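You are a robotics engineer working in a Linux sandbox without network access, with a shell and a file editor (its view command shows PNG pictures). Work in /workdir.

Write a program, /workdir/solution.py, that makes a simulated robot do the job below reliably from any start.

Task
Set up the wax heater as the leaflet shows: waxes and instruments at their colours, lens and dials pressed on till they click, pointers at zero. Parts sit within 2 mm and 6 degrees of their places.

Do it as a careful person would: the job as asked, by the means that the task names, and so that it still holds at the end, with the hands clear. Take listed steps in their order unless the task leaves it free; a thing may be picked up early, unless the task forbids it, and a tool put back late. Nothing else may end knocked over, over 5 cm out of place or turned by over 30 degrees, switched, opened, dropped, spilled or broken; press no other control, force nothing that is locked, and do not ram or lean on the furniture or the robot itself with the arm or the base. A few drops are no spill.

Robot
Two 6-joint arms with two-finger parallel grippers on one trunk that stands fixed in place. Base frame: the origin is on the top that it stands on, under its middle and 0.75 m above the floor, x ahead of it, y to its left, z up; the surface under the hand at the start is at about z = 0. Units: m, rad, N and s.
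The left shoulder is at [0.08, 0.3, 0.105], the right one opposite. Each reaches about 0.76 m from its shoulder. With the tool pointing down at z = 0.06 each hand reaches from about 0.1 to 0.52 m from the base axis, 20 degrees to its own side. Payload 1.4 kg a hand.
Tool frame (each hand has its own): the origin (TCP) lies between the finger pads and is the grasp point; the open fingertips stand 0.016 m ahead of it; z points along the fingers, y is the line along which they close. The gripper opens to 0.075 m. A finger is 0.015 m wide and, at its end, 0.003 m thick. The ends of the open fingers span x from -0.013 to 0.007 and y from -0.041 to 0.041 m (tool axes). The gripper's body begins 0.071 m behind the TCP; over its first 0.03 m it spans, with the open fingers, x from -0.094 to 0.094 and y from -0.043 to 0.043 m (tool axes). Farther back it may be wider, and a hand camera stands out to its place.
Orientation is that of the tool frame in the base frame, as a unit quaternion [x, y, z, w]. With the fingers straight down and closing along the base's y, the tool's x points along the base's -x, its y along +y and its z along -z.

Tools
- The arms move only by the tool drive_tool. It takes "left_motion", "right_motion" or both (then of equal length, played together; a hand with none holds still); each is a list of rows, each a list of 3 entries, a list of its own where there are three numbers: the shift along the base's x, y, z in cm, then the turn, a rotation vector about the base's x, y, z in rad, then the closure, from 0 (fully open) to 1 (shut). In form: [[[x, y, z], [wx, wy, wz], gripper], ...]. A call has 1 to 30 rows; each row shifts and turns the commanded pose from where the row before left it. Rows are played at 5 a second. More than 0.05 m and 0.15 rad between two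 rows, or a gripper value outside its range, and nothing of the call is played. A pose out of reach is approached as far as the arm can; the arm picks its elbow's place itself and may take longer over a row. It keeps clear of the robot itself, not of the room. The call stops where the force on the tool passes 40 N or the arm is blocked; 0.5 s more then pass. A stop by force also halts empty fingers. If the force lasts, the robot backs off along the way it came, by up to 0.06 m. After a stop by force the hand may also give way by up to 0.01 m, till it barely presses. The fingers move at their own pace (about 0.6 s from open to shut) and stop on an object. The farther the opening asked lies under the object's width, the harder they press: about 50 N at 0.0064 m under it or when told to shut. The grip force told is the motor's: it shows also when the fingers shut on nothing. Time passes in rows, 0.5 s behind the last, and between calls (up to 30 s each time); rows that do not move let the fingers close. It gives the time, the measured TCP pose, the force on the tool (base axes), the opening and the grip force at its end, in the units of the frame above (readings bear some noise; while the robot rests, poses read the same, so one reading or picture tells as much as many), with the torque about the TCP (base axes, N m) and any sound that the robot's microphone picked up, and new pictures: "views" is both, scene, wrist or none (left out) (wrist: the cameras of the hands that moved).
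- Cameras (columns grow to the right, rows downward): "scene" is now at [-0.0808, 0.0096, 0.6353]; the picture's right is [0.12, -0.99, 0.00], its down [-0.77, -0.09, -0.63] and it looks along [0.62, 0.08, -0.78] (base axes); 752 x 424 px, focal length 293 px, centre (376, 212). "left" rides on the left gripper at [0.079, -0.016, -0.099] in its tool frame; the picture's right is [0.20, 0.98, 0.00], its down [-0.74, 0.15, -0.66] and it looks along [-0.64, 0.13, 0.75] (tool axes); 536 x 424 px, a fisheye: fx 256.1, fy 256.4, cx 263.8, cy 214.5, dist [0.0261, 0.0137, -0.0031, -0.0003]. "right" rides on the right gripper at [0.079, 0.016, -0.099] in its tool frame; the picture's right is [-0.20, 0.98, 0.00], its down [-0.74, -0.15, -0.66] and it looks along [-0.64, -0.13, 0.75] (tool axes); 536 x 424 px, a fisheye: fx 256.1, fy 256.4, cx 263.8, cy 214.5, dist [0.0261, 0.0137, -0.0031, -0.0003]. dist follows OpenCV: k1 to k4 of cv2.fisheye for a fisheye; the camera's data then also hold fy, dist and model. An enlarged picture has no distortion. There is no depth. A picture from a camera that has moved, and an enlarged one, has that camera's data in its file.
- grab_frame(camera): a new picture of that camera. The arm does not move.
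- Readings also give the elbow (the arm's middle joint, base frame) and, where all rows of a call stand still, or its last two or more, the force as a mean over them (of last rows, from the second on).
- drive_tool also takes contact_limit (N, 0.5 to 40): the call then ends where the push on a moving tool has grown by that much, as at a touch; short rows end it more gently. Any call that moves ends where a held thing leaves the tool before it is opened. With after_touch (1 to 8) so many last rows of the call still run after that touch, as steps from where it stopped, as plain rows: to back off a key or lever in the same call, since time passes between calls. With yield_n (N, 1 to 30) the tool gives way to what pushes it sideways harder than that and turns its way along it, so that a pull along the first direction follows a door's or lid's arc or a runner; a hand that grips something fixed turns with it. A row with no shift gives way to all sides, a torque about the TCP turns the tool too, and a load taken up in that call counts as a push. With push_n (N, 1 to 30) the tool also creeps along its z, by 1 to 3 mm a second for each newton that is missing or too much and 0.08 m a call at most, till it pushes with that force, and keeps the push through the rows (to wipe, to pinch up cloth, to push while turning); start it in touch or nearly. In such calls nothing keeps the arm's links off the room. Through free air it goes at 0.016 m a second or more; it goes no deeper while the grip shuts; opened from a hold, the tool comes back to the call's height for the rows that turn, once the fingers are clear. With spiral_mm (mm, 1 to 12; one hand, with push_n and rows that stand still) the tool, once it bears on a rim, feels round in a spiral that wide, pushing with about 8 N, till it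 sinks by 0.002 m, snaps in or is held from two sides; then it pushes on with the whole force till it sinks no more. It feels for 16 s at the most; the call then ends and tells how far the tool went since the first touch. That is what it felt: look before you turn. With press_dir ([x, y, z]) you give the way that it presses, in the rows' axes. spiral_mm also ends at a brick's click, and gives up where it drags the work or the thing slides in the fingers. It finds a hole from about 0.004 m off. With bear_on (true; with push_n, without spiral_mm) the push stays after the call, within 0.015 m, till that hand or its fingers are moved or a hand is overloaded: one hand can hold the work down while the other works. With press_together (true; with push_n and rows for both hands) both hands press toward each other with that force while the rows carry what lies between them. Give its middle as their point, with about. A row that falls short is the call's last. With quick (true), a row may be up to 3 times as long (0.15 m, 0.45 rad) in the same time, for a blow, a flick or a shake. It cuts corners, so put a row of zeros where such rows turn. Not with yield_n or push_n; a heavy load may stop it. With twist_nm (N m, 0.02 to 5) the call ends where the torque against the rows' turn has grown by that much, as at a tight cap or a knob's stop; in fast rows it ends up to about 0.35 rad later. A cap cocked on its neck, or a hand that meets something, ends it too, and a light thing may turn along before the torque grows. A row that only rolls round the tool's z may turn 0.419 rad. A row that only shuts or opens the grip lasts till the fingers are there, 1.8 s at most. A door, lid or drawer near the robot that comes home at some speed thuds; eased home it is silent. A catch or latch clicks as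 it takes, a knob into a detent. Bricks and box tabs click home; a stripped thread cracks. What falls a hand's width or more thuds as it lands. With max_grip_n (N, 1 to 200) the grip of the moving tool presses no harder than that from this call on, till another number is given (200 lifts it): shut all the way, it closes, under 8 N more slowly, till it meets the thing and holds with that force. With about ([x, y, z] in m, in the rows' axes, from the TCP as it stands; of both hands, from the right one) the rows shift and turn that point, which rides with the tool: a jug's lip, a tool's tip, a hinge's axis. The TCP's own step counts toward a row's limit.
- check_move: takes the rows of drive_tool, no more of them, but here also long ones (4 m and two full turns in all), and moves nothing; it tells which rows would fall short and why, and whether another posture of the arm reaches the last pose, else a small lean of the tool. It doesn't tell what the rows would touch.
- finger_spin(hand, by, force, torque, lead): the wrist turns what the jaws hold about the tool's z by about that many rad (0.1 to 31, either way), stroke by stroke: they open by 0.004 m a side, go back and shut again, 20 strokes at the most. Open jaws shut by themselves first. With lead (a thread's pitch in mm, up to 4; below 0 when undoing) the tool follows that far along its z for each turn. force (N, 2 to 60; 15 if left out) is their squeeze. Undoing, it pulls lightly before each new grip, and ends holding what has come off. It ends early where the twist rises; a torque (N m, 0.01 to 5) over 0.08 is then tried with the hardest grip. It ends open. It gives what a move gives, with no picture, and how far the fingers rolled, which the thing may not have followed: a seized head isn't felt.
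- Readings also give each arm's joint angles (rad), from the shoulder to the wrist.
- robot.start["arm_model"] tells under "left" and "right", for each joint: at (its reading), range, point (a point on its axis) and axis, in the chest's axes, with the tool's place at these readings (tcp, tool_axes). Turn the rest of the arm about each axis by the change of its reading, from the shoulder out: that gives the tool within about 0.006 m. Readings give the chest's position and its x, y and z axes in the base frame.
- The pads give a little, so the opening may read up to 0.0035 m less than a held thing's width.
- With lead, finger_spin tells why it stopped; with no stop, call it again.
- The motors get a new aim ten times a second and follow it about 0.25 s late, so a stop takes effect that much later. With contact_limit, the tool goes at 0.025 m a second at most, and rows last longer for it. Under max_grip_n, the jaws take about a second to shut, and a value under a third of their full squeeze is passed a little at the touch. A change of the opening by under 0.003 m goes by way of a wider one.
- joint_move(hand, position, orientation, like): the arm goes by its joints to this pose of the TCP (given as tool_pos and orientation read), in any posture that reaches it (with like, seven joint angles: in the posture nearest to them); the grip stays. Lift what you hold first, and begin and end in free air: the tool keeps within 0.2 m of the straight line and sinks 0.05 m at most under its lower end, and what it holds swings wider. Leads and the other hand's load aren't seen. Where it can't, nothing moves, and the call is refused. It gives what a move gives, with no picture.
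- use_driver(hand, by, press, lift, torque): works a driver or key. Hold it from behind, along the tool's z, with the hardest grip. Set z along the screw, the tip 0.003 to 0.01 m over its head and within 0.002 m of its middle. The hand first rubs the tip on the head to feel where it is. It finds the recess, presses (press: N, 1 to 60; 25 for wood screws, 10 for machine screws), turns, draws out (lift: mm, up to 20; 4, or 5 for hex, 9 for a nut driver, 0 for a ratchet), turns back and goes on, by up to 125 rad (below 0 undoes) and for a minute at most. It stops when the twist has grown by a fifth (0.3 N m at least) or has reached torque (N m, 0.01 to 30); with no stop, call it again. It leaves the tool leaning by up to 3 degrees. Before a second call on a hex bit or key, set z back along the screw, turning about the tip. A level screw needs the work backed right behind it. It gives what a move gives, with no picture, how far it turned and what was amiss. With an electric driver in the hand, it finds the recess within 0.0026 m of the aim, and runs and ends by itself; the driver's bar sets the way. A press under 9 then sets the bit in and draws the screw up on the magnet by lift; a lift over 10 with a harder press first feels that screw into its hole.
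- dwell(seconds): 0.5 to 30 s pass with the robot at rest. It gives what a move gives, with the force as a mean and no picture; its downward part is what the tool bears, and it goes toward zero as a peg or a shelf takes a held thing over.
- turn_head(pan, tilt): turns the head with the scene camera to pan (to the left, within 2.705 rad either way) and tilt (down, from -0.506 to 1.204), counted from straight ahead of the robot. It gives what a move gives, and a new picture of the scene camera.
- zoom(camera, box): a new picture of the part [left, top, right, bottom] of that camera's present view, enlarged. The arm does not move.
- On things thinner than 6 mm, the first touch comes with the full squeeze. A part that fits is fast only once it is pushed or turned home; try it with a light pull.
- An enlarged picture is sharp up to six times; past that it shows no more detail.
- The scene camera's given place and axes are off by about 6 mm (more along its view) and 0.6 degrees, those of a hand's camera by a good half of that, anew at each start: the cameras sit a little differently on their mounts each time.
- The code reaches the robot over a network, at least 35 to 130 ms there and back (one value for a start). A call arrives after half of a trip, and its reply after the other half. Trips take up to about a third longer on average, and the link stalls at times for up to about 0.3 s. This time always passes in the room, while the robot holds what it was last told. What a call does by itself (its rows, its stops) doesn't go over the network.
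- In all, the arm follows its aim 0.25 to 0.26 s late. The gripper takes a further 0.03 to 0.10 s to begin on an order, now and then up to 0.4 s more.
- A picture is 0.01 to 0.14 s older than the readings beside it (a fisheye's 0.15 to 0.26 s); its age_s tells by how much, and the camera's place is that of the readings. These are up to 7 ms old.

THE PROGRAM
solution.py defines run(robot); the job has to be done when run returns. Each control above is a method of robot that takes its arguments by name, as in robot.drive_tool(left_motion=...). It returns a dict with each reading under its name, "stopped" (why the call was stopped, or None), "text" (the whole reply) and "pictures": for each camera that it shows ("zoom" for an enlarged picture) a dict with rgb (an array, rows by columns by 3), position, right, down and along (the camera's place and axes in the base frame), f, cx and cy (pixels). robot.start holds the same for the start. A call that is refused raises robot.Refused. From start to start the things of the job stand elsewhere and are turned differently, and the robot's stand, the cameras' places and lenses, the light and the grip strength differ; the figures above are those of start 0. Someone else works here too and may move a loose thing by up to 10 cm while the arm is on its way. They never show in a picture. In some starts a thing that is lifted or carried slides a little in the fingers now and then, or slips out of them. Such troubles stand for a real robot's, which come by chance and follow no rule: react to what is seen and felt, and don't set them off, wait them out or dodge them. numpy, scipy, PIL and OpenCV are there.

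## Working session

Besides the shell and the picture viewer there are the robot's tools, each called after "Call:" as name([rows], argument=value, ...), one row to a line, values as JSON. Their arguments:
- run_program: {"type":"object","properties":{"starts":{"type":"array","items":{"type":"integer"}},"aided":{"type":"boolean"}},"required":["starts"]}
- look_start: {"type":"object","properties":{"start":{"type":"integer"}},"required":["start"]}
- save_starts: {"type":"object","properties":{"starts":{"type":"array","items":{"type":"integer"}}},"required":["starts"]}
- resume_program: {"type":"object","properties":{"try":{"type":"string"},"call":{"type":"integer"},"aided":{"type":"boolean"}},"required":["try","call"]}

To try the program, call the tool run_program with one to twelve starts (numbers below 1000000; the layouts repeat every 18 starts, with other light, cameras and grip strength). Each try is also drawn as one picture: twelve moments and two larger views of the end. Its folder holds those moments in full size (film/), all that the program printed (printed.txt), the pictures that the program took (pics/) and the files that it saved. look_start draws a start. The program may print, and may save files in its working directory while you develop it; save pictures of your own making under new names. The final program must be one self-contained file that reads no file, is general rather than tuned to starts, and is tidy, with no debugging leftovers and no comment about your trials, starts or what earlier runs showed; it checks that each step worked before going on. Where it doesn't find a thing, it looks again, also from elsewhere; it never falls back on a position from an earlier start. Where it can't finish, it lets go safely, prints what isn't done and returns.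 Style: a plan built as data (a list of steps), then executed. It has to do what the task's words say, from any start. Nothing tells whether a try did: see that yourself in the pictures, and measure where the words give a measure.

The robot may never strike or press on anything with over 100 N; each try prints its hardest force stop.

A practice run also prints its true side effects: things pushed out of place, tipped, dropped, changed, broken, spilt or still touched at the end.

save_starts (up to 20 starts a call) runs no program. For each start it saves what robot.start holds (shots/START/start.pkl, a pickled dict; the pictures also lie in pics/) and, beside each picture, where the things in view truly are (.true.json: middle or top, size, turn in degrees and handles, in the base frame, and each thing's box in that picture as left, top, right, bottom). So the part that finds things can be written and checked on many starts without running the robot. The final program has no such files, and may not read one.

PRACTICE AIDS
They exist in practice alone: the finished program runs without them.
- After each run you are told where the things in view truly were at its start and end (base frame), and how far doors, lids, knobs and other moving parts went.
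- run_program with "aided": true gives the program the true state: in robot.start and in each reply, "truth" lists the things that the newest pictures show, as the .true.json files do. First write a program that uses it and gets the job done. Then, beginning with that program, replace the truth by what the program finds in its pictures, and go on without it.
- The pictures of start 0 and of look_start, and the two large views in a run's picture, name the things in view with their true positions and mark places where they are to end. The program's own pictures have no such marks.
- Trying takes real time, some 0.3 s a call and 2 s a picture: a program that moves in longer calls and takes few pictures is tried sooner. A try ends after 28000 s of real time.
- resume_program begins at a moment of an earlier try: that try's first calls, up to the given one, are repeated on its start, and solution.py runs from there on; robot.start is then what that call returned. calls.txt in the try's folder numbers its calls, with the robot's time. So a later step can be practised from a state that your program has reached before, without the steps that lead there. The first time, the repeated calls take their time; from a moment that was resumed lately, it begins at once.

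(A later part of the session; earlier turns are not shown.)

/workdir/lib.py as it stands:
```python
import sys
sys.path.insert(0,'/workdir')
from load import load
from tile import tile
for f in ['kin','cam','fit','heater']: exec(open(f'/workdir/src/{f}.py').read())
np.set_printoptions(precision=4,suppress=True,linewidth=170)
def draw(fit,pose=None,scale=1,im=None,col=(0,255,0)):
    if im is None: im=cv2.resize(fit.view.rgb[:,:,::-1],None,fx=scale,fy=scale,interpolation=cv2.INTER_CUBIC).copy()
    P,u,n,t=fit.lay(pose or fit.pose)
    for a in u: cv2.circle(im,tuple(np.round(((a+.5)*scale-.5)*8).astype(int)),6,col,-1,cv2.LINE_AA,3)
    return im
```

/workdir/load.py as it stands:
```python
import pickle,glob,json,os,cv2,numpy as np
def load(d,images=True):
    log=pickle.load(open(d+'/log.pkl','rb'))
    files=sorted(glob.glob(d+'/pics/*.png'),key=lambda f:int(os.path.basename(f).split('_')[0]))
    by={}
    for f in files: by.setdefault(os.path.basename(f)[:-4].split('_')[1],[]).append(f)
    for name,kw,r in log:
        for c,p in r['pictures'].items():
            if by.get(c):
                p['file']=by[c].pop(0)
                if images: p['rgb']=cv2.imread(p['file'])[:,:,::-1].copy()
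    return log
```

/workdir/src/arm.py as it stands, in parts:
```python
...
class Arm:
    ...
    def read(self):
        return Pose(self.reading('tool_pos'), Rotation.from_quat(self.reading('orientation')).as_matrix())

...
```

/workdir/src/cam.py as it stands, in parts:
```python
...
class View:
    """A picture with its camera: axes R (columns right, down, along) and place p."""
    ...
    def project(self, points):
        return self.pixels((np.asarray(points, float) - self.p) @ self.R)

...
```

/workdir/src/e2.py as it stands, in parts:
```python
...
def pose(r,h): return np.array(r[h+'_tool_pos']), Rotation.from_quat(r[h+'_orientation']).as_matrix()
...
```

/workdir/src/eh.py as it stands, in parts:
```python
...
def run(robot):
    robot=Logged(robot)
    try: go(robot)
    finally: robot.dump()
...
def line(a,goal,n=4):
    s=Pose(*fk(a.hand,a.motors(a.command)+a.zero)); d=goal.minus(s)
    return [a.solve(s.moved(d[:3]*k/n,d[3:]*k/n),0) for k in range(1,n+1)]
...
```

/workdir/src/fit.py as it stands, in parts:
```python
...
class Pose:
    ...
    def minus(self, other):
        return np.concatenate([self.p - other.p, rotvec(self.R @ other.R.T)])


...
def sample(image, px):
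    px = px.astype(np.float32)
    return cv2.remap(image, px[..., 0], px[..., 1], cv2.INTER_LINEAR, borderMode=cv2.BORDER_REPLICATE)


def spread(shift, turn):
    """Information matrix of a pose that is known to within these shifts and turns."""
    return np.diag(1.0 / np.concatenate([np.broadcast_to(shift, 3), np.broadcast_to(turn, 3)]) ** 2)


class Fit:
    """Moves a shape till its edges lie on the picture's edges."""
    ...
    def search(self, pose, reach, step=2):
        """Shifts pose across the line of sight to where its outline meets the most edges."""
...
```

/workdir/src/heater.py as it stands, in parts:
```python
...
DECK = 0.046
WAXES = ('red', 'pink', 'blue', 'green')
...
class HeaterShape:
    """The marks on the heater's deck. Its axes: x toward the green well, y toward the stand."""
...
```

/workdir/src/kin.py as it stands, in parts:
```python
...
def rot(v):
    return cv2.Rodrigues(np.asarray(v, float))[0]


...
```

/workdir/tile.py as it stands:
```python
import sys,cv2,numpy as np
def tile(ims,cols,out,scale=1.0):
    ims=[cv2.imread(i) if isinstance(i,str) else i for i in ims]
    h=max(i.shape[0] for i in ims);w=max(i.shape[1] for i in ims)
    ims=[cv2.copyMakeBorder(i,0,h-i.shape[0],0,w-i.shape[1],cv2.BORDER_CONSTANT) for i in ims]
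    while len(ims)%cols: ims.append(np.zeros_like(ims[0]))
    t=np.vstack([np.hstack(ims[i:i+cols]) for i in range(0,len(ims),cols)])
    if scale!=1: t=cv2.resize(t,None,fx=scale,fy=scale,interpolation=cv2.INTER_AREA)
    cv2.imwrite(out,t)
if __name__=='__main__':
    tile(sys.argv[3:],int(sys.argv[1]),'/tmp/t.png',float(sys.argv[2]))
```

Call:
run_program(starts=[0,1,2,3,4,5,6,7,8], aided=true)

```text
start 0: the program ran to its end; ended at 37 s after 37 calls; force stops 0; side effects: none; picture: runs/008_start0/film.png
truly, at the start (base frame, m): wax heater middle [0.368, 0.068, 0.028], turned -92.0 degrees; steel wax pot middle [0.55, 0.464, 0.019], turned -121.0 degrees; red wax plug middle [0.139, 0.2, 0.013], turned -113.0 degrees; clear pot lid middle [0.538, 0.358, 0.012], turned 107.0 degrees; steel wax pot middle [0.291, 0.277, 0.027], turned -174.0 degrees; pink wax plug middle [0.45, 0.45, 0.021], turned -88.0 degrees; clear pot lid middle [0.352, 0.512, 0.012], turned 170.0 degrees; steel wax pot middle [0.452, 0.278, 0.027], turned 165.0 degrees; blue wax plug middle [0.284, 0.482, 0.017], turned 132.0 degrees; clear pot lid middle [0.157, 0.117, 0.012], turned 74.0 degrees; steel wax pot middle [0.205, 0.01, 0.019], turned 44.0 degrees; green wax plug middle [0.078, 0.464, 0.013], turned 28.0 degrees; clear pot lid middle [0.34, 0.365, 0.02], turned -93.0 degrees; instrument stand middle [0.495, -0.398, 0.015], turned -129.0 degrees; orange waxing instrument middle [0.455, -0.21, 0.062], turned -90.0 degrees; purple waxing instrument middle [0.455, -0.28, 0.062], turned -90.0 degrees
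truly, at the end (base frame, m): wax heater middle [0.368, 0.068, 0.028], turned -92.0 degrees; steel wax pot middle [0.55, 0.464, 0.019], turned -121.0 degrees; red wax plug middle [0.139, 0.2, 0.013], turned -113.0 degrees; clear pot lid middle [0.538, 0.358, 0.012], turned 107.0 degrees; steel wax pot middle [0.291, 0.277, 0.027], turned -174.0 degrees; pink wax plug middle [0.45, 0.45, 0.021], turned -88.0 degrees; clear pot lid middle [0.352, 0.512, 0.012], turned 170.0 degrees; steel wax pot middle [0.452, 0.278, 0.027], turned 165.0 degrees; blue wax plug middle [0.284, 0.482, 0.017], turned 132.0 degrees; clear pot lid middle [0.157, 0.117, 0.012], turned 74.0 degrees; steel wax pot middle [0.205, 0.01, 0.019], turned 44.0 degrees; clear pot lid middle [0.34, 0.365, 0.02], turned -93.0 degrees; instrument stand middle [0.495, -0.398, 0.015], turned -129.0 degrees; orange waxing instrument middle [0.455, -0.21, 0.062], turned -90.0 degrees; purple waxing instrument middle [0.455, -0.28, 0.062], turned -90.0 degrees; teal waxing instrument middle [0.455, -0.14, 0.062], turned -90.0 degrees

start 1: the program ran to its end; ended at 36 s after 37 calls; force stops 0; side effects: none; picture: runs/008_start1/film.png
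truly, at the start (base frame, m): wax heater middle [0.371, -0.14, 0.028], turned -91.0 degrees; steel wax pot middle [0.384, 0.192, 0.027], turned 143.0 degrees; red wax plug middle [0.538, 0.251, 0.013], turned -84.0 degrees; clear pot lid middle [0.357, -0.001, 0.015], turned -10.0 degrees; steel wax pot middle [0.369, 0.09, 0.027], turned -141.0 degrees; pink wax plug middle [0.505, 0.167, 0.013], turned -12.0 degrees; clear pot lid middle [0.306, 0.147, 0.02], turned -95.0 degrees; steel wax pot middle [0.376, 0.308, 0.019], turned -54.0 degrees; blue wax plug middle [0.148, 0.248, 0.013], turned -56.0 degrees; clear pot lid middle [0.472, 0.247, 0.02], turned 44.0 degrees; steel wax pot middle [0.453, 0.082, 0.027], turned -84.0 degrees; green wax plug middle [0.213, -0.047, 0.013], turned -2.0 degrees; clear pot lid middle [0.123, -0.025, 0.012], turned 6.0 degrees; instrument stand middle [0.155, -0.164, 0.015], turned -125.0 degrees; orange waxing instrument middle [0.455, -0.41, 0.062], turned -90.0 degrees; purple waxing instrument middle [0.455, -0.48, 0.062], turned -90.0 degrees
truly, at the end (base frame, m): wax heater middle [0.371, -0.14, 0.028], turned -91.0 degrees; steel wax pot middle [0.384, 0.192, 0.027], turned 143.0 degrees; red wax plug middle [0.538, 0.251, 0.013], turned -84.0 degrees; clear pot lid middle [0.357, -0.001, 0.015], turned -10.0 degrees; steel wax pot middle [0.369, 0.09, 0.027], turned -141.0 degrees; pink wax plug middle [0.505, 0.167, 0.013], turned -12.0 degrees; clear pot lid middle [0.306, 0.147, 0.02], turned -95.0 degrees; steel wax pot middle [0.376, 0.308, 0.019], turned -54.0 degrees; blue wax plug middle [0.148, 0.248, 0.013], turned -56.0 degrees; clear pot lid middle [0.472, 0.247, 0.02], turned 44.0 degrees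; steel wax pot middle [0.453, 0.082, 0.027], turned -84.0 degrees; green wax plug middle [0.213, -0.047, 0.013], turned -2.0 degrees; clear pot lid middle [0.123, -0.025, 0.012], turned 6.0 degrees; instrument stand middle [0.155, -0.164, 0.015], turned -125.0 degrees; orange waxing instrument middle [0.455, -0.41, 0.062], turned -90.0 degrees; purple waxing instrument middle [0.455, -0.48, 0.062], turned -90.0 degrees

start 2: the program ran to its end; ended at 40 s after 37 calls; force stops 0; side effects: none; picture: runs/008_start2/film.png
truly, at the start (base frame, m): wax heater middle [0.333, -0.142, 0.028], turned -96.0 degrees; steel wax pot middle [0.349, 0.133, 0.027], turned -100.0 degrees; red wax plug middle [0.165, 0.291, 0.013], turned -168.0 degrees; clear pot lid middle [0.158, -0.127, 0.012], turned -59.0 degrees; steel wax pot middle [0.152, 0.185, 0.019], turned 106.0 degrees; pink wax plug middle [0.2, 0.079, 0.013], turned 91.0 degrees; clear pot lid middle [0.323, 0.056, 0.02], turned -18.0 degrees; steel wax pot middle [0.282, 0.227, 0.027], turned -81.0 degrees; blue wax plug middle [0.462, -0.111, 0.013], turned -37.0 degrees; clear pot lid middle [0.395, 0.327, 0.012], turned 29.0 degrees; steel wax pot middle [0.416, 0.085, 0.027], turned -53.0 degrees; green wax plug middle [0.077, 0.028, 0.013], turned -56.0 degrees; clear pot lid middle [0.543, 0.231, 0.012], turned -11.0 degrees; instrument stand middle [0.186, -0.489, 0.015], turned -83.0 degrees; orange waxing instrument middle [0.455, -0.41, 0.062], turned -90.0 degrees; purple waxing instrument middle [0.455, -0.48, 0.062], turned -90.0 degrees
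truly, at the end (base frame, m): wax heater middle [0.333, -0.142, 0.028], turned -96.0 degrees; steel wax pot middle [0.349, 0.133, 0.027], turned -100.0 degrees; red wax plug middle [0.165, 0.291, 0.013], turned -168.0 degrees; clear pot lid middle [0.158, -0.127, 0.012], turned -59.0 degrees; steel wax pot middle [0.152, 0.185, 0.019], turned 106.0 degrees; pink wax plug middle [0.2, 0.079, 0.013], turned 91.0 degrees; clear pot lid middle [0.323, 0.056, 0.02], turned -18.0 degrees; steel wax pot middle [0.282, 0.227, 0.027], turned -81.0 degrees; blue wax plug middle [0.462, -0.111, 0.013], turned -37.0 degrees; clear pot lid middle [0.395, 0.327, 0.012], turned 29.0 degrees; steel wax pot middle [0.416, 0.085, 0.027], turned -53.0 degrees; green wax plug middle [0.077, 0.028, 0.013], turned -56.0 degrees; clear pot lid middle [0.543, 0.231, 0.012], turned -11.0 degrees; instrument stand middle [0.186, -0.489, 0.015], turned -83.0 degrees; orange waxing instrument middle [0.455, -0.41, 0.062], turned -90.0 degrees; purple waxing instrument middle [0.455, -0.48, 0.062], turned -90.0 degrees

start 3: the program ran to its end; ended at 35 s after 37 calls; force stops 0; side effects: none; picture: runs/008_start3/film.png
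truly, at the start (base frame, m): wax heater middle [0.385, 0.008, 0.028], turned -92.0 degrees; red wax plug middle [0.52, 0.376, 0.013], turned 85.0 degrees; steel wax pot middle [0.436, 0.47, 0.019], turned 139.0 degrees; pink wax plug middle [0.333, 0.45, 0.013], turned 179.0 degrees; clear pot lid middle [0.245, -0.004, 0.012], turned 98.0 degrees; steel wax pot middle [0.277, 0.32, 0.027], turned -165.0 degrees; blue wax plug middle [0.545, 0.296, 0.013], turned 61.0 degrees; clear pot lid middle [0.254, 0.1, 0.012], turned 145.0 degrees; steel wax pot middle [0.179, 0.13, 0.019], turned 151.0 degrees; green wax plug middle [0.339, 0.231, 0.021], turned 28.0 degrees; clear pot lid middle [0.371, 0.367, 0.02], turned 69.0 degrees; instrument stand middle [0.38, -0.437, 0.015], turned 3.0 degrees; orange waxing instrument middle [0.433, -0.256, 0.062], turned -91.0 degrees; purple waxing instrument middle [0.432, -0.326, 0.062], turned -91.0 degrees; teal waxing instrument middle [0.434, -0.186, 0.062], turned -91.0 degrees; heater dial middle [0.246, -0.213, 0.016], turned -23.0 degrees
truly, at the end (base frame, m): wax heater middle [0.385, 0.008, 0.028], turned -92.0 degrees; steel wax pot middle [0.141, 0.34, 0.019], turned 19.0 degrees; red wax plug middle [0.52, 0.376, 0.013], turned 85.0 degrees; clear pot lid middle [0.162, 0.425, 0.012], turned -122.0 degrees; steel wax pot middle [0.436, 0.47, 0.019], turned 139.0 degrees; pink wax plug middle [0.333, 0.45, 0.013], turned 179.0 degrees; clear pot lid middle [0.245, -0.004, 0.012], turned 98.0 degrees; steel wax pot middle [0.277, 0.32, 0.027], turned -165.0 degrees; blue wax plug middle [0.545, 0.296, 0.013], turned 61.0 degrees; clear pot lid middle [0.254, 0.1, 0.012], turned 145.0 degrees; steel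 wax pot middle [0.179, 0.13, 0.019], turned 151.0 degrees; green wax plug middle [0.339, 0.231, 0.021], turned 28.0 degrees; clear pot lid middle [0.371, 0.367, 0.02], turned 69.0 degrees; instrument stand middle [0.38, -0.437, 0.015], turned 3.0 degrees; orange waxing instrument middle [0.433, -0.256, 0.062], turned -91.0 degrees; purple waxing instrument middle [0.432, -0.326, 0.062], turned -91.0 degrees

start 4: the program ran to its end; ended at 37 s after 37 calls; force stops 0; side effects: none; picture: runs/008_start4/film.png
truly, at the start (base frame, m): wax heater middle [0.315, 0.015, 0.028], turned -90.0 degrees; steel wax pot middle [0.423, 0.416, 0.027], turned -90.0 degrees; red wax plug middle [0.511, 0.356, 0.013], turned -12.0 degrees; steel wax pot middle [0.455, 0.291, 0.023], turned 82.0 degrees; pink wax plug middle [0.334, 0.342, 0.021], turned -53.0 degrees; clear pot lid middle [0.211, 0.196, 0.02], turned -29.0 degrees; steel wax pot middle [0.112, 0.436, 0.019], turned -12.0 degrees; blue wax plug middle [0.425, -0.015, 0.013], turned 120.0 degrees; clear pot lid middle [0.493, 0.468, 0.012], turned 115.0 degrees; steel wax pot middle [0.237, 0.263, 0.027], turned -9.0 degrees; green wax plug middle [0.197, 0.04, 0.013], turned 46.0 degrees; clear pot lid middle [0.282, 0.185, 0.02], turned 94.0 degrees; instrument stand middle [0.525, -0.273, 0.015], turned -95.0 degrees; orange waxing instrument middle [0.405, -0.26, 0.062], turned -90.0 degrees; purple waxing instrument middle [0.405, -0.33, 0.062], turned -90.0 degrees; teal waxing instrument middle [0.405, -0.19, 0.062], turned -90.0 degrees
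truly, at the end (base frame, m): wax heater middle [0.315, 0.015, 0.028], turned -90.0 degrees; steel wax pot middle [0.423, 0.416, 0.027], turned -90.0 degrees; red wax plug middle [0.511, 0.356, 0.013], turned -12.0 degrees; clear pot lid middle [0.189, 0.368, 0.02], turned -33.0 degrees; steel wax pot middle [0.455, 0.291, 0.023], turned 82.0 degrees; pink wax plug middle [0.334, 0.342, 0.021], turned -53.0 degrees; clear pot lid middle [0.211, 0.196, 0.02], turned -29.0 degrees; steel wax pot middle [0.112, 0.436, 0.019], turned -12.0 degrees; blue wax plug middle [0.425, -0.015, 0.013], turned 120.0 degrees; clear pot lid middle [0.493, 0.468, 0.012], turned 115.0 degrees; steel wax pot middle [0.237, 0.263, 0.027], turned -9.0 degrees; green wax plug middle [0.197, 0.04, 0.013], turned 46.0 degrees; clear pot lid middle [0.282, 0.185, 0.02], turned 94.0 degrees; instrument stand middle [0.525, -0.273, 0.015], turned -95.0 degrees; orange waxing instrument middle [0.405, -0.26, 0.062], turned -90.0 degrees; purple waxing instrument middle [0.405, -0.33, 0.062], turned -90.0 degrees

start 5: the program ran to its end; ended at 36 s after 37 calls; force stops 0; side effects: none; picture: runs/008_start5/film.png
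truly, at the start (base frame, m): wax heater middle [0.35, -0.142, 0.028], turned -94.0 degrees; steel wax pot middle [0.472, -0.186, 0.019], turned -70.0 degrees; red wax plug middle [0.31, 0.245, 0.021], turned 135.0 degrees; clear pot lid middle [0.298, 0.35, 0.012], turned 74.0 degrees; steel wax pot middle [0.317, 0.012, 0.027], turned 113.0 degrees; pink wax plug middle [0.518, 0.175, 0.013], turned 90.0 degrees; clear pot lid middle [0.16, -0.111, 0.012], turned 147.0 degrees; steel wax pot middle [0.103, 0.114, 0.019], turned 35.0 degrees; blue wax plug middle [0.521, 0.221, 0.013], turned 85.0 degrees; clear pot lid middle [0.186, 0.167, 0.012], turned -71.0 degrees; steel wax pot middle [0.408, 0.19, 0.027], turned 40.0 degrees; green wax plug middle [0.218, -0.115, 0.013], turned -2.0 degrees; clear pot lid middle [0.38, 0.279, 0.016], turned 78.0 degrees; instrument stand middle [0.478, -0.574, 0.011], turned 172.0 degrees; orange waxing instrument middle [0.455, -0.41, 0.062], turned -90.0 degrees; purple waxing instrument middle [0.455, -0.48, 0.062], turned -90.0 degrees
truly, at the end (base frame, m): wax heater middle [0.35, -0.142, 0.028], turned -94.0 degrees; steel wax pot middle [0.472, -0.186, 0.019], turned -70.0 degrees; red wax plug middle [0.31, 0.245, 0.021], turned 135.0 degrees; clear pot lid middle [0.298, 0.35, 0.012], turned 74.0 degrees; steel wax pot middle [0.317, 0.012, 0.027], turned 113.0 degrees; pink wax plug middle [0.518, 0.175, 0.013], turned 90.0 degrees; clear pot lid middle [0.16, -0.111, 0.012], turned 147.0 degrees; steel wax pot middle [0.103, 0.114, 0.019], turned 35.0 degrees; blue wax plug middle [0.521, 0.221, 0.013], turned 85.0 degrees; clear pot lid middle [0.186, 0.167, 0.012], turned -71.0 degrees; steel wax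 pot middle [0.408, 0.19, 0.027], turned 40.0 degrees; green wax plug middle [0.218, -0.115, 0.013], turned -2.0 degrees; clear pot lid middle [0.38, 0.279, 0.016], turned 78.0 degrees; instrument stand middle [0.478, -0.574, 0.011], turned 172.0 degrees; orange waxing instrument middle [0.455, -0.41, 0.062], turned -90.0 degrees; purple waxing instrument middle [0.455, -0.48, 0.062], turned -90.0 degrees

start 6: the program ran to its end; ended at 38 s after 37 calls; force stops 0; side effects: none; picture: runs/008_start6/film.png
truly, at the start (base frame, m): wax heater middle [0.402, -0.223, 0.028], turned -94.0 degrees; steel wax pot middle [0.32, 0.019, 0.027], turned -162.0 degrees; red wax plug middle [0.404, -0.069, 0.021], turned 0.0 degrees; clear pot lid middle [0.116, 0.15, 0.012], turned -3.0 degrees; steel wax pot middle [0.274, 0.223, 0.019], turned -178.0 degrees; pink wax plug middle [0.272, -0.078, 0.021], turned 90.0 degrees; clear pot lid middle [0.111, -0.114, 0.012], turned 26.0 degrees; steel wax pot middle [0.196, -0.171, 0.019], turned 59.0 degrees; blue wax plug middle [0.481, -0.036, 0.021], turned 32.0 degrees; clear pot lid middle [0.566, 0.149, 0.012], turned 72.0 degrees; steel wax pot middle [0.508, 0.017, 0.023], turned 9.0 degrees; green wax plug middle [0.09, 0.043, 0.013], turned -78.0 degrees; clear pot lid middle [0.218, -0.331, 0.012], turned 68.0 degrees; instrument stand middle [0.523, -0.571, 0.015], turned 106.0 degrees; orange waxing instrument middle [0.434, -0.535, 0.062], turned -83.0 degrees; purple waxing instrument middle [0.443, -0.605, 0.062], turned -83.0 degrees
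truly, at the end (base frame, m): wax heater middle [0.402, -0.223, 0.028], turned -94.0 degrees; steel wax pot middle [0.32, 0.019, 0.027], turned -162.0 degrees; red wax plug middle [0.404, -0.069, 0.021], turned 0.0 degrees; clear pot lid middle [0.116, 0.15, 0.012], turned -3.0 degrees; steel wax pot middle [0.274, 0.223, 0.019], turned -178.0 degrees; pink wax plug middle [0.272, -0.078, 0.021], turned 90.0 degrees; clear pot lid middle [0.111, -0.114, 0.012], turned 26.0 degrees; steel wax pot middle [0.196, -0.171, 0.019], turned 59.0 degrees; blue wax plug middle [0.481, -0.036, 0.021], turned 32.0 degrees; clear pot lid middle [0.566, 0.149, 0.012], turned 72.0 degrees; steel wax pot middle [0.508, 0.017, 0.023], turned 9.0 degrees; green wax plug middle [0.09, 0.043, 0.013], turned -78.0 degrees; clear pot lid middle [0.218, -0.331, 0.012], turned 68.0 degrees; instrument stand middle [0.523, -0.571, 0.015], turned 106.0 degrees; orange waxing instrument middle [0.434, -0.535, 0.062], turned -83.0 degrees; purple waxing instrument middle [0.443, -0.605, 0.062], turned -83.0 degrees

start 7: the program ran to its end; ended at 39 s after 37 calls; force stops 0; side effects: none; picture: runs/008_start7/film.png
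truly, at the start (base frame, m): wax heater middle [0.344, -0.254, 0.028], turned 173.0 degrees; steel wax pot middle [0.13, -0.076, 0.019], turned -135.0 degrees; red wax plug middle [0.153, -0.202, 0.013], turned -119.0 degrees; clear pot lid middle [0.487, 0.232, 0.012], turned -33.0 degrees; steel wax pot middle [0.442, -0.036, 0.027], turned 8.0 degrees; pink wax plug middle [0.449, 0.13, 0.021], turned 177.0 degrees; clear pot lid middle [0.214, -0.052, 0.012], turned 112.0 degrees; steel wax pot middle [0.374, 0.007, 0.027], turned -112.0 degrees; blue wax plug middle [0.508, 0.095, 0.013], turned 142.0 degrees; clear pot lid middle [0.336, -0.056, 0.019], turned 18.0 degrees; steel wax pot middle [0.559, 0.006, 0.019], turned 167.0 degrees; green wax plug middle [0.568, 0.069, 0.013], turned -30.0 degrees; clear pot lid middle [0.267, 0.129, 0.02], turned -120.0 degrees; instrument stand middle [0.599, -0.62, 0.015], turned -102.0 degrees; orange waxing instrument middle [0.455, -0.51, 0.062], turned -90.0 degrees; purple waxing instrument middle [0.455, -0.58, 0.062], turned -90.0 degrees
truly, at the end (base frame, m): wax heater middle [0.344, -0.254, 0.028], turned 173.0 degrees; steel wax pot middle [0.13, -0.076, 0.019], turned -135.0 degrees; red wax plug middle [0.153, -0.202, 0.013], turned -119.0 degrees; clear pot lid middle [0.487, 0.232, 0.012], turned -33.0 degrees; steel wax pot middle [0.442, -0.036, 0.027], turned 8.0 degrees; pink wax plug middle [0.449, 0.13, 0.021], turned 177.0 degrees; clear pot lid middle [0.214, -0.052, 0.012], turned 112.0 degrees; steel wax pot middle [0.374, 0.007, 0.027], turned -112.0 degrees; blue wax plug middle [0.508, 0.095, 0.013], turned 142.0 degrees; clear pot lid middle [0.336, -0.056, 0.019], turned 18.0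 degrees; steel wax pot middle [0.559, 0.006, 0.019], turned 167.0 degrees; green wax plug middle [0.568, 0.069, 0.013], turned -30.0 degrees; clear pot lid middle [0.267, 0.129, 0.02], turned -120.0 degrees; instrument stand middle [0.599, -0.62, 0.015], turned -102.0 degrees; orange waxing instrument middle [0.455, -0.51, 0.062], turned -90.0 degrees; purple waxing instrument middle [0.455, -0.58, 0.062], turned -90.0 degrees

start 8: the program ran to its end; ended at 39 s after 37 calls; force stops 0; side effects: none; picture: runs/008_start8/film.png
truly, at the start (base frame, m): wax heater middle [0.334, -0.219, 0.028], turned 5.0 degrees; steel wax pot middle [0.247, 0.215, 0.019], turned -1.0 degrees; red wax plug middle [0.54, 0.027, 0.013], turned -17.0 degrees; clear pot lid middle [0.111, -0.057, 0.012], turned 93.0 degrees; steel wax pot middle [0.22, -0.067, 0.024], turned 104.0 degrees; pink wax plug middle [0.362, 0.015, 0.021], turned 93.0 degrees; clear pot lid middle [0.296, -0.065, 0.02], turned -176.0 degrees; steel wax pot middle [0.578, 0.213, 0.019], turned -43.0 degrees; blue wax plug middle [0.451, -0.342, 0.013], turned 163.0 degrees; clear pot lid middle [0.176, 0.069, 0.012], turned 72.0 degrees; steel wax pot middle [0.283, 0.023, 0.027], turned 145.0 degrees; green wax plug middle [0.114, 0.044, 0.013], turned -96.0 degrees; clear pot lid middle [0.344, 0.116, 0.02], turned 137.0 degrees; instrument stand middle [0.392, -0.407, 0.023], turned 84.0 degrees; orange waxing instrument middle [0.455, -0.51, 0.062], turned -90.0 degrees; purple waxing instrument middle [0.455, -0.58, 0.062], turned -90.0 degrees
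truly, at the end (base frame, m): wax heater middle [0.334, -0.219, 0.028], turned 5.0 degrees; steel wax pot middle [0.247, 0.215, 0.019], turned -1.0 degrees; red wax plug middle [0.54, 0.027, 0.013], turned -17.0 degrees; clear pot lid middle [0.111, -0.057, 0.012], turned 93.0 degrees; steel wax pot middle [0.22, -0.067, 0.024], turned 104.0 degrees; pink wax plug middle [0.362, 0.015, 0.021], turned 93.0 degrees; clear pot lid middle [0.296, -0.065, 0.02], turned -176.0 degrees; steel wax pot middle [0.578, 0.213, 0.019], turned -43.0 degrees; blue wax plug middle [0.451, -0.342, 0.013], turned 163.0 degrees; clear pot lid middle [0.176, 0.069, 0.012], turned 72.0 degrees; steel wax pot middle [0.283, 0.023, 0.027], turned 145.0 degrees; green wax plug middle [0.114, 0.044, 0.013], turned -96.0 degrees; clear pot lid middle [0.344, 0.116, 0.02], turned 137.0 degrees; instrument stand middle [0.392, -0.407, 0.023], turned 84.0 degrees; orange waxing instrument middle [0.455, -0.51, 0.062], turned -90.0 degrees; purple waxing instrument middle [0.455, -0.58, 0.062], turned -90.0 degrees
```

```bash
cd /workdir
cat > /tmp/pan.py <<'EOF'
from lib import *
def stitch(views,f=900):
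    edges=np.array([[(np.array(c)-v.c)/v.f for c in ((0,0),np.array(v.rgb.shape[1::-1])-1)] for v in views])
    low,high=edges[:,0].min(0),edges[:,1].max(0); size=tuple(((high-low)*f).astype(int))
    out=np.zeros((*size[::-1],3),np.uint8)
    for v in views:
        k=f/v.f[0]; M=np.array([[k,0,-low[0]*f-k*v.c[0]],[0,k,-low[1]*f-k*v.c[1]]])
        cv2.warpAffine(v.rgb,M,size,out,cv2.INTER_LINEAR,cv2.BORDER_TRANSPARENT)
    import copy
    w=copy.copy(views[0]); w.rgb=out; w.f=np.array([f,f],float); w.c=-low*f
    return w
def pano(n,run='008'):
    log=load(f'runs/{run}_start{n}')
    return stitch([View(r['pictures']['zoom']) for a,k,r in log if a=='zoom' and k['camera']=='scene'][:6]),log
EOF
cat > /tmp/a.py <<'EOF'
exec(open('/tmp/pan.py').read())
ims=[pano(n)[0].rgb[:,:,::-1] for n in (0,5,8)]
tile(ims,1,'/tmp/t.png',0.7)
EOF
echo 'import sys; sys.path.insert(0,"/workdir"); exec(open(sys.argv[1]).read())' > py.py; python3 py.py /tmp/a.py
```

```text
(no output)
```

View /tmp/t.png

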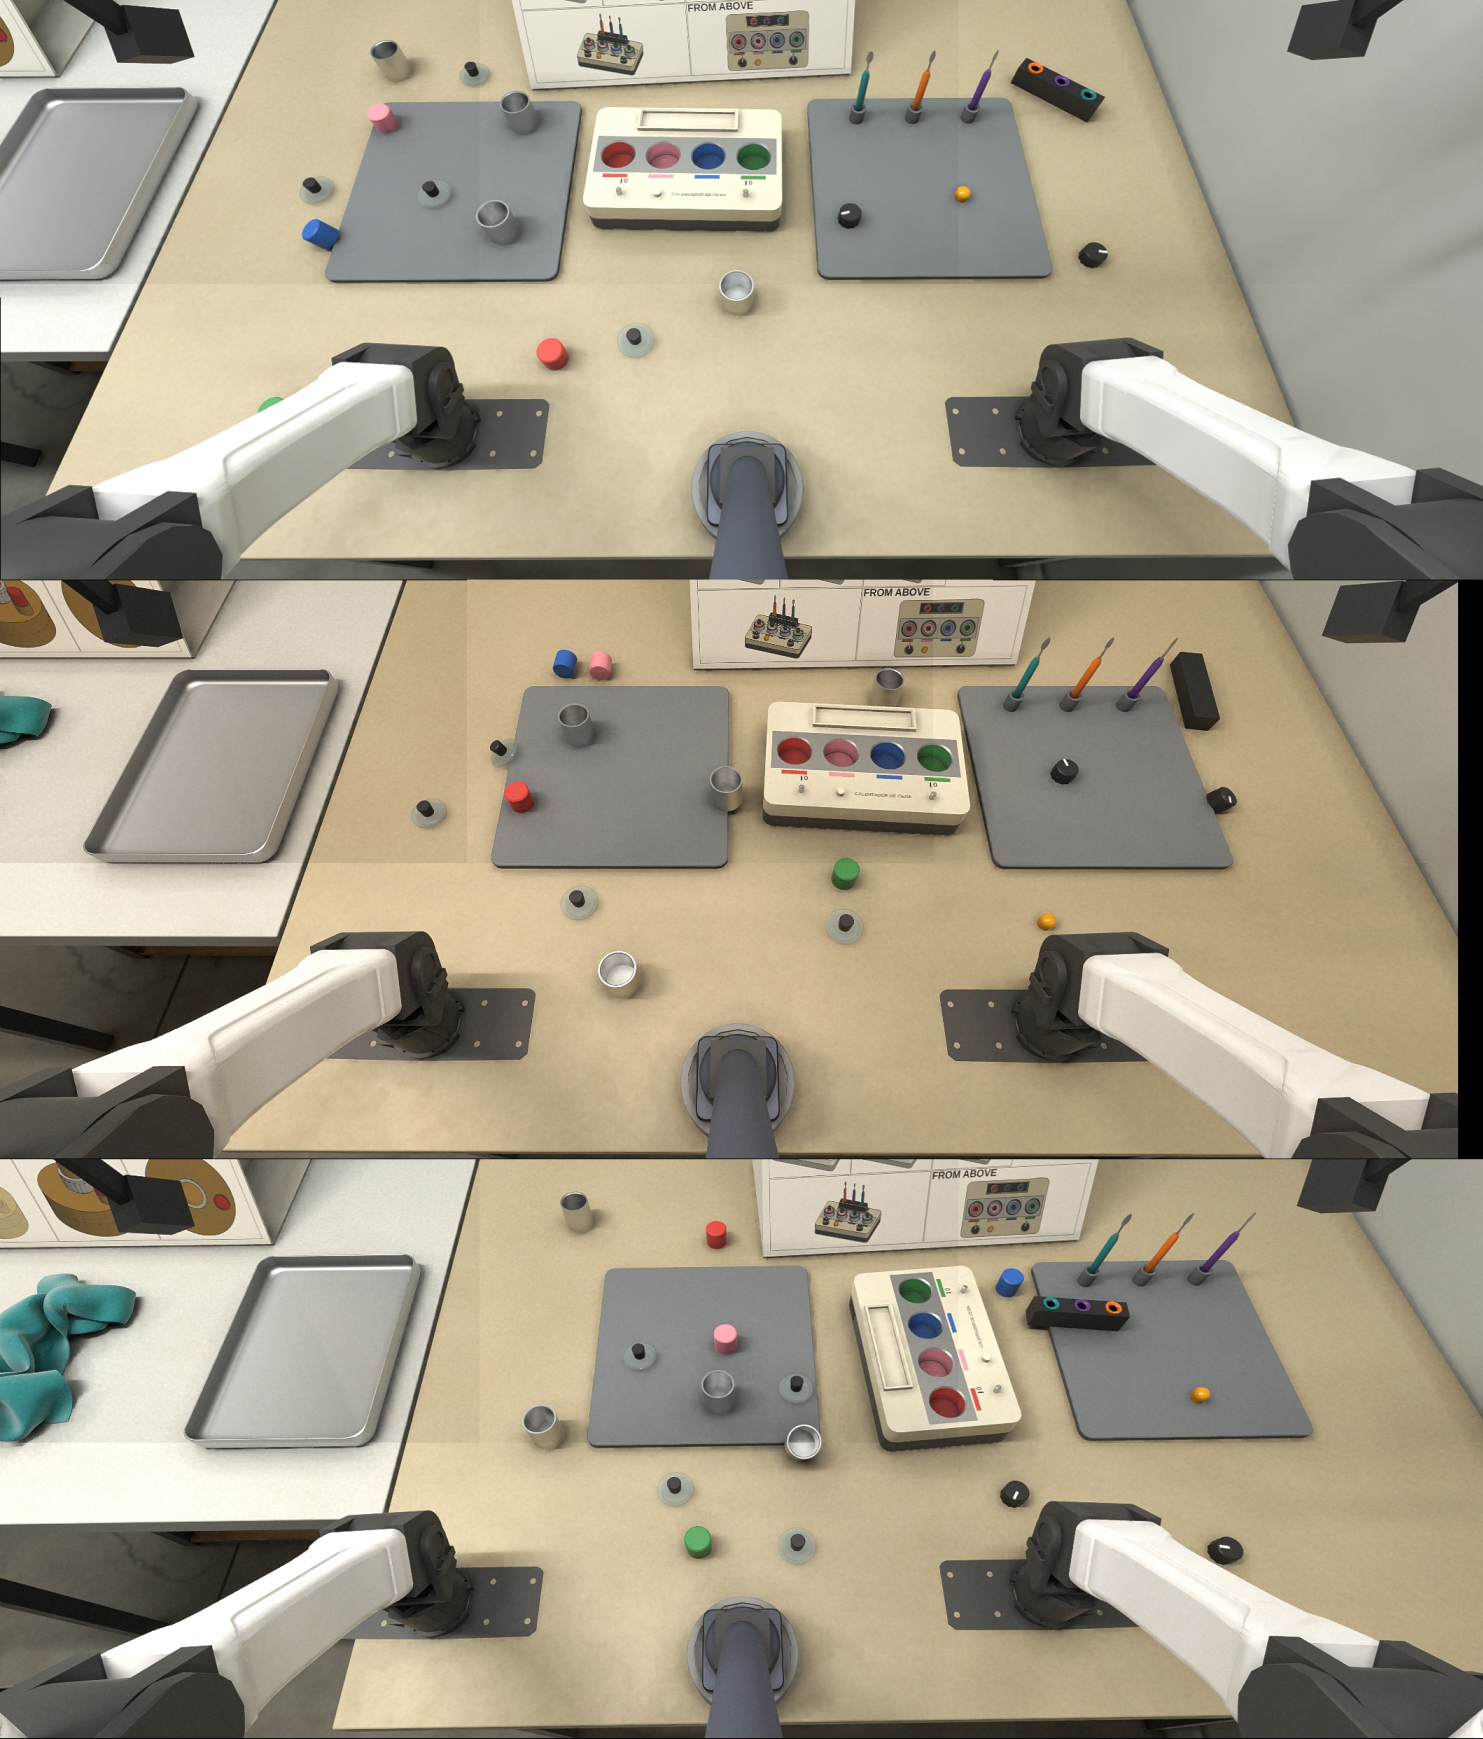

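```bash
cd /workdir; cat > /tmp/a.py <<'EOF'
exec(open('/tmp/pan.py').read())
import json
S=HeaterShape(); ims=[]; acc=[]
for n in range(9):
    v,log=pano(n); tr={t['name']:t for t in log[0][2]['truth']}
    H=tr['wax heater']; T=Pose([*H['centre'][:2],0],rot(Z*np.radians(H['yaw'])))
    F=Fit(v,S); F.run(F.search(T,30,2),spread(0.01,0.02),8)
    def col(p,r=3):
        u=v.project(np.array(p)).round().astype(int); return np.median(v.rgb[u[1]-r:u[1]+r+1,u[0]-r:u[0]+r+1].reshape(-1,3),0)
    tab=np.median([col([0.06,y,0],10) for y in (-.15,-.1,.1,.15)],0)
    ch=lambda c:np.round([np.log(c[0]/c[1]),np.log(c[2]/c[1])]-np.log([tab[0]/tab[1],tab[2]/tab[1]]),2).tolist()+[round(float(np.log(c[1]/tab[1])),2)]
    fix=F.pose.p-T.p
    print(n,round(F.score,2),np.round(F.pose.minus(T)*1000).astype(int),tab,'cream',ch(col(F.pose@[0.09,0.05,DECK])),'plate',ch(col(F.pose@[0,0.002,DECK],1)),'mat',ch(col(np.array(tr['orange waxing instrument']['centre'])*[1,1,0]+[-0.06,0.035,0.008])),[ch(col(np.array(tr[c+' wax plug']['centre'])+fix)) for c in WAXES])
    if n in (1,6):
        U,V=np.meshgrid(np.arange(0.45,-0.75,-0.001),np.arange(0.72,-0.02,-0.001))
        im=sample(v.rgb[:,:,::-1].copy(),v.project(np.dstack([V,U,0*U+0.004])+fix))
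        for k in range(0,1200,50): cv2.line(im,(k,0),(k,800),(0,160,0))
        for k in range(20,800,50): cv2.line(im,(0,k),(1200,k),(0,160,0))
        ims.append(im)
tile(ims,1,'/tmp/t.png')
EOF
python3 py.py /tmp/a.py
```

```text
0 0.95 [  8  -4   4  -8 -12   9] [216.5 203.5 169.5] cream [-0.06, 0.07, 0.22] plate [-0.08, 0.15, -0.15] mat [-0.1, 0.18, -0.36] [[0.76, 0.12, -0.6], [0.31, 0.25, -0.15], [-0.63, 0.72, -0.92], [-0.06, 0.18, 0.23]]
1 0.95 [-1 -6  4  4  0 -4] [185.  167.5 133. ] cream [-0.03, 0.07, 0.17] plate [-0.07, 0.14, -0.3] mat [-0.09, 0.19, -0.38] [[0.95, -0.03, -1.36], [0.49, 0.28, -0.83], [-0.62, 0.74, -0.63], [-0.69, -0.37, -0.17]]
2 0.96 [-3  0 -2 -3  1 -5] [160.5 157.5 127.5] cream [-0.03, 0.09, 0.21] plate [-0.08, 0.16, -0.21] mat [-0.1, 0.2, -0.4] [[0.78, 0.13, -0.54], [0.38, 0.27, -0.14], [-0.65, 0.73, -0.54], [-0.59, -0.27, -0.07]]
3 0.96 [-6  3  7 -2 -1  0] [184. 169. 141.] cream [-0.05, 0.06, 0.2] plate [-0.07, 0.14, -0.2] mat [-0.09, 0.18, -0.4] [[0.98, 0.08, -1.0], [0.32, 0.26, -0.09], [-0.63, 0.68, -0.54], [-0.75, -0.38, -0.15]]
4 0.97 [-4 -4  1  0  2  2] [186.5 174.5 146. ] cream [-0.03, 0.07, 0.21] plate [-0.08, 0.16, -0.17] mat [-0.09, 0.19, -0.42] [[0.9, 0.08, -0.87], [0.36, 0.26, -0.12], [-0.6, 0.72, -0.52], [-0.69, -0.35, -0.12]]
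5 0.96 [-5 -9 10 -4 -1  4] [206. 184. 148.] cream [-0.06, 0.07, 0.24] plate [-0.07, 0.14, -0.25] mat [-0.09, 0.17, -0.36] [[0.87, 0.07, -0.73], [0.36, 0.26, -0.18], [-0.62, 0.72, -0.56], [-0.72, -0.39, -0.19]]
6 0.95 [ 3  5  2  2 -9  6] [169.  170.  153.5] cream [-0.04, 0.06, 0.24] plate [-0.06, 0.14, -0.32] mat [-0.09, 0.19, -0.39] [[0.93, 0.09, -0.78], [0.38, 0.26, -0.18], [-0.64, 0.72, -0.5], [-0.6, -0.27, -0.06]]
7 0.95 [ 1 -2  6 -6  0 -6] [202.  183.5 148. ] cream [-0.04, 0.08, 0.2] plate [-0.09, 0.14, -0.23] mat [-0.1, 0.18, -0.36] [[0.86, 0.09, -0.75], [0.3, 0.27, -0.07], [-0.64, 0.72, -0.45], [-0.81, -0.43, -0.16]]
8 0.96 [ 6  4  1 -4  4  7] [205. 189. 155.] cream [-0.03, 0.06, 0.24] plate [-0.07, 0.16, -0.27] mat [-0.09, 0.2, -0.63] [[0.95, 0.08, -0.84], [0.3, 0.26, -0.09], [-0.63, 0.72, -0.52], [-0.61, -0.29, -0.07]]
```

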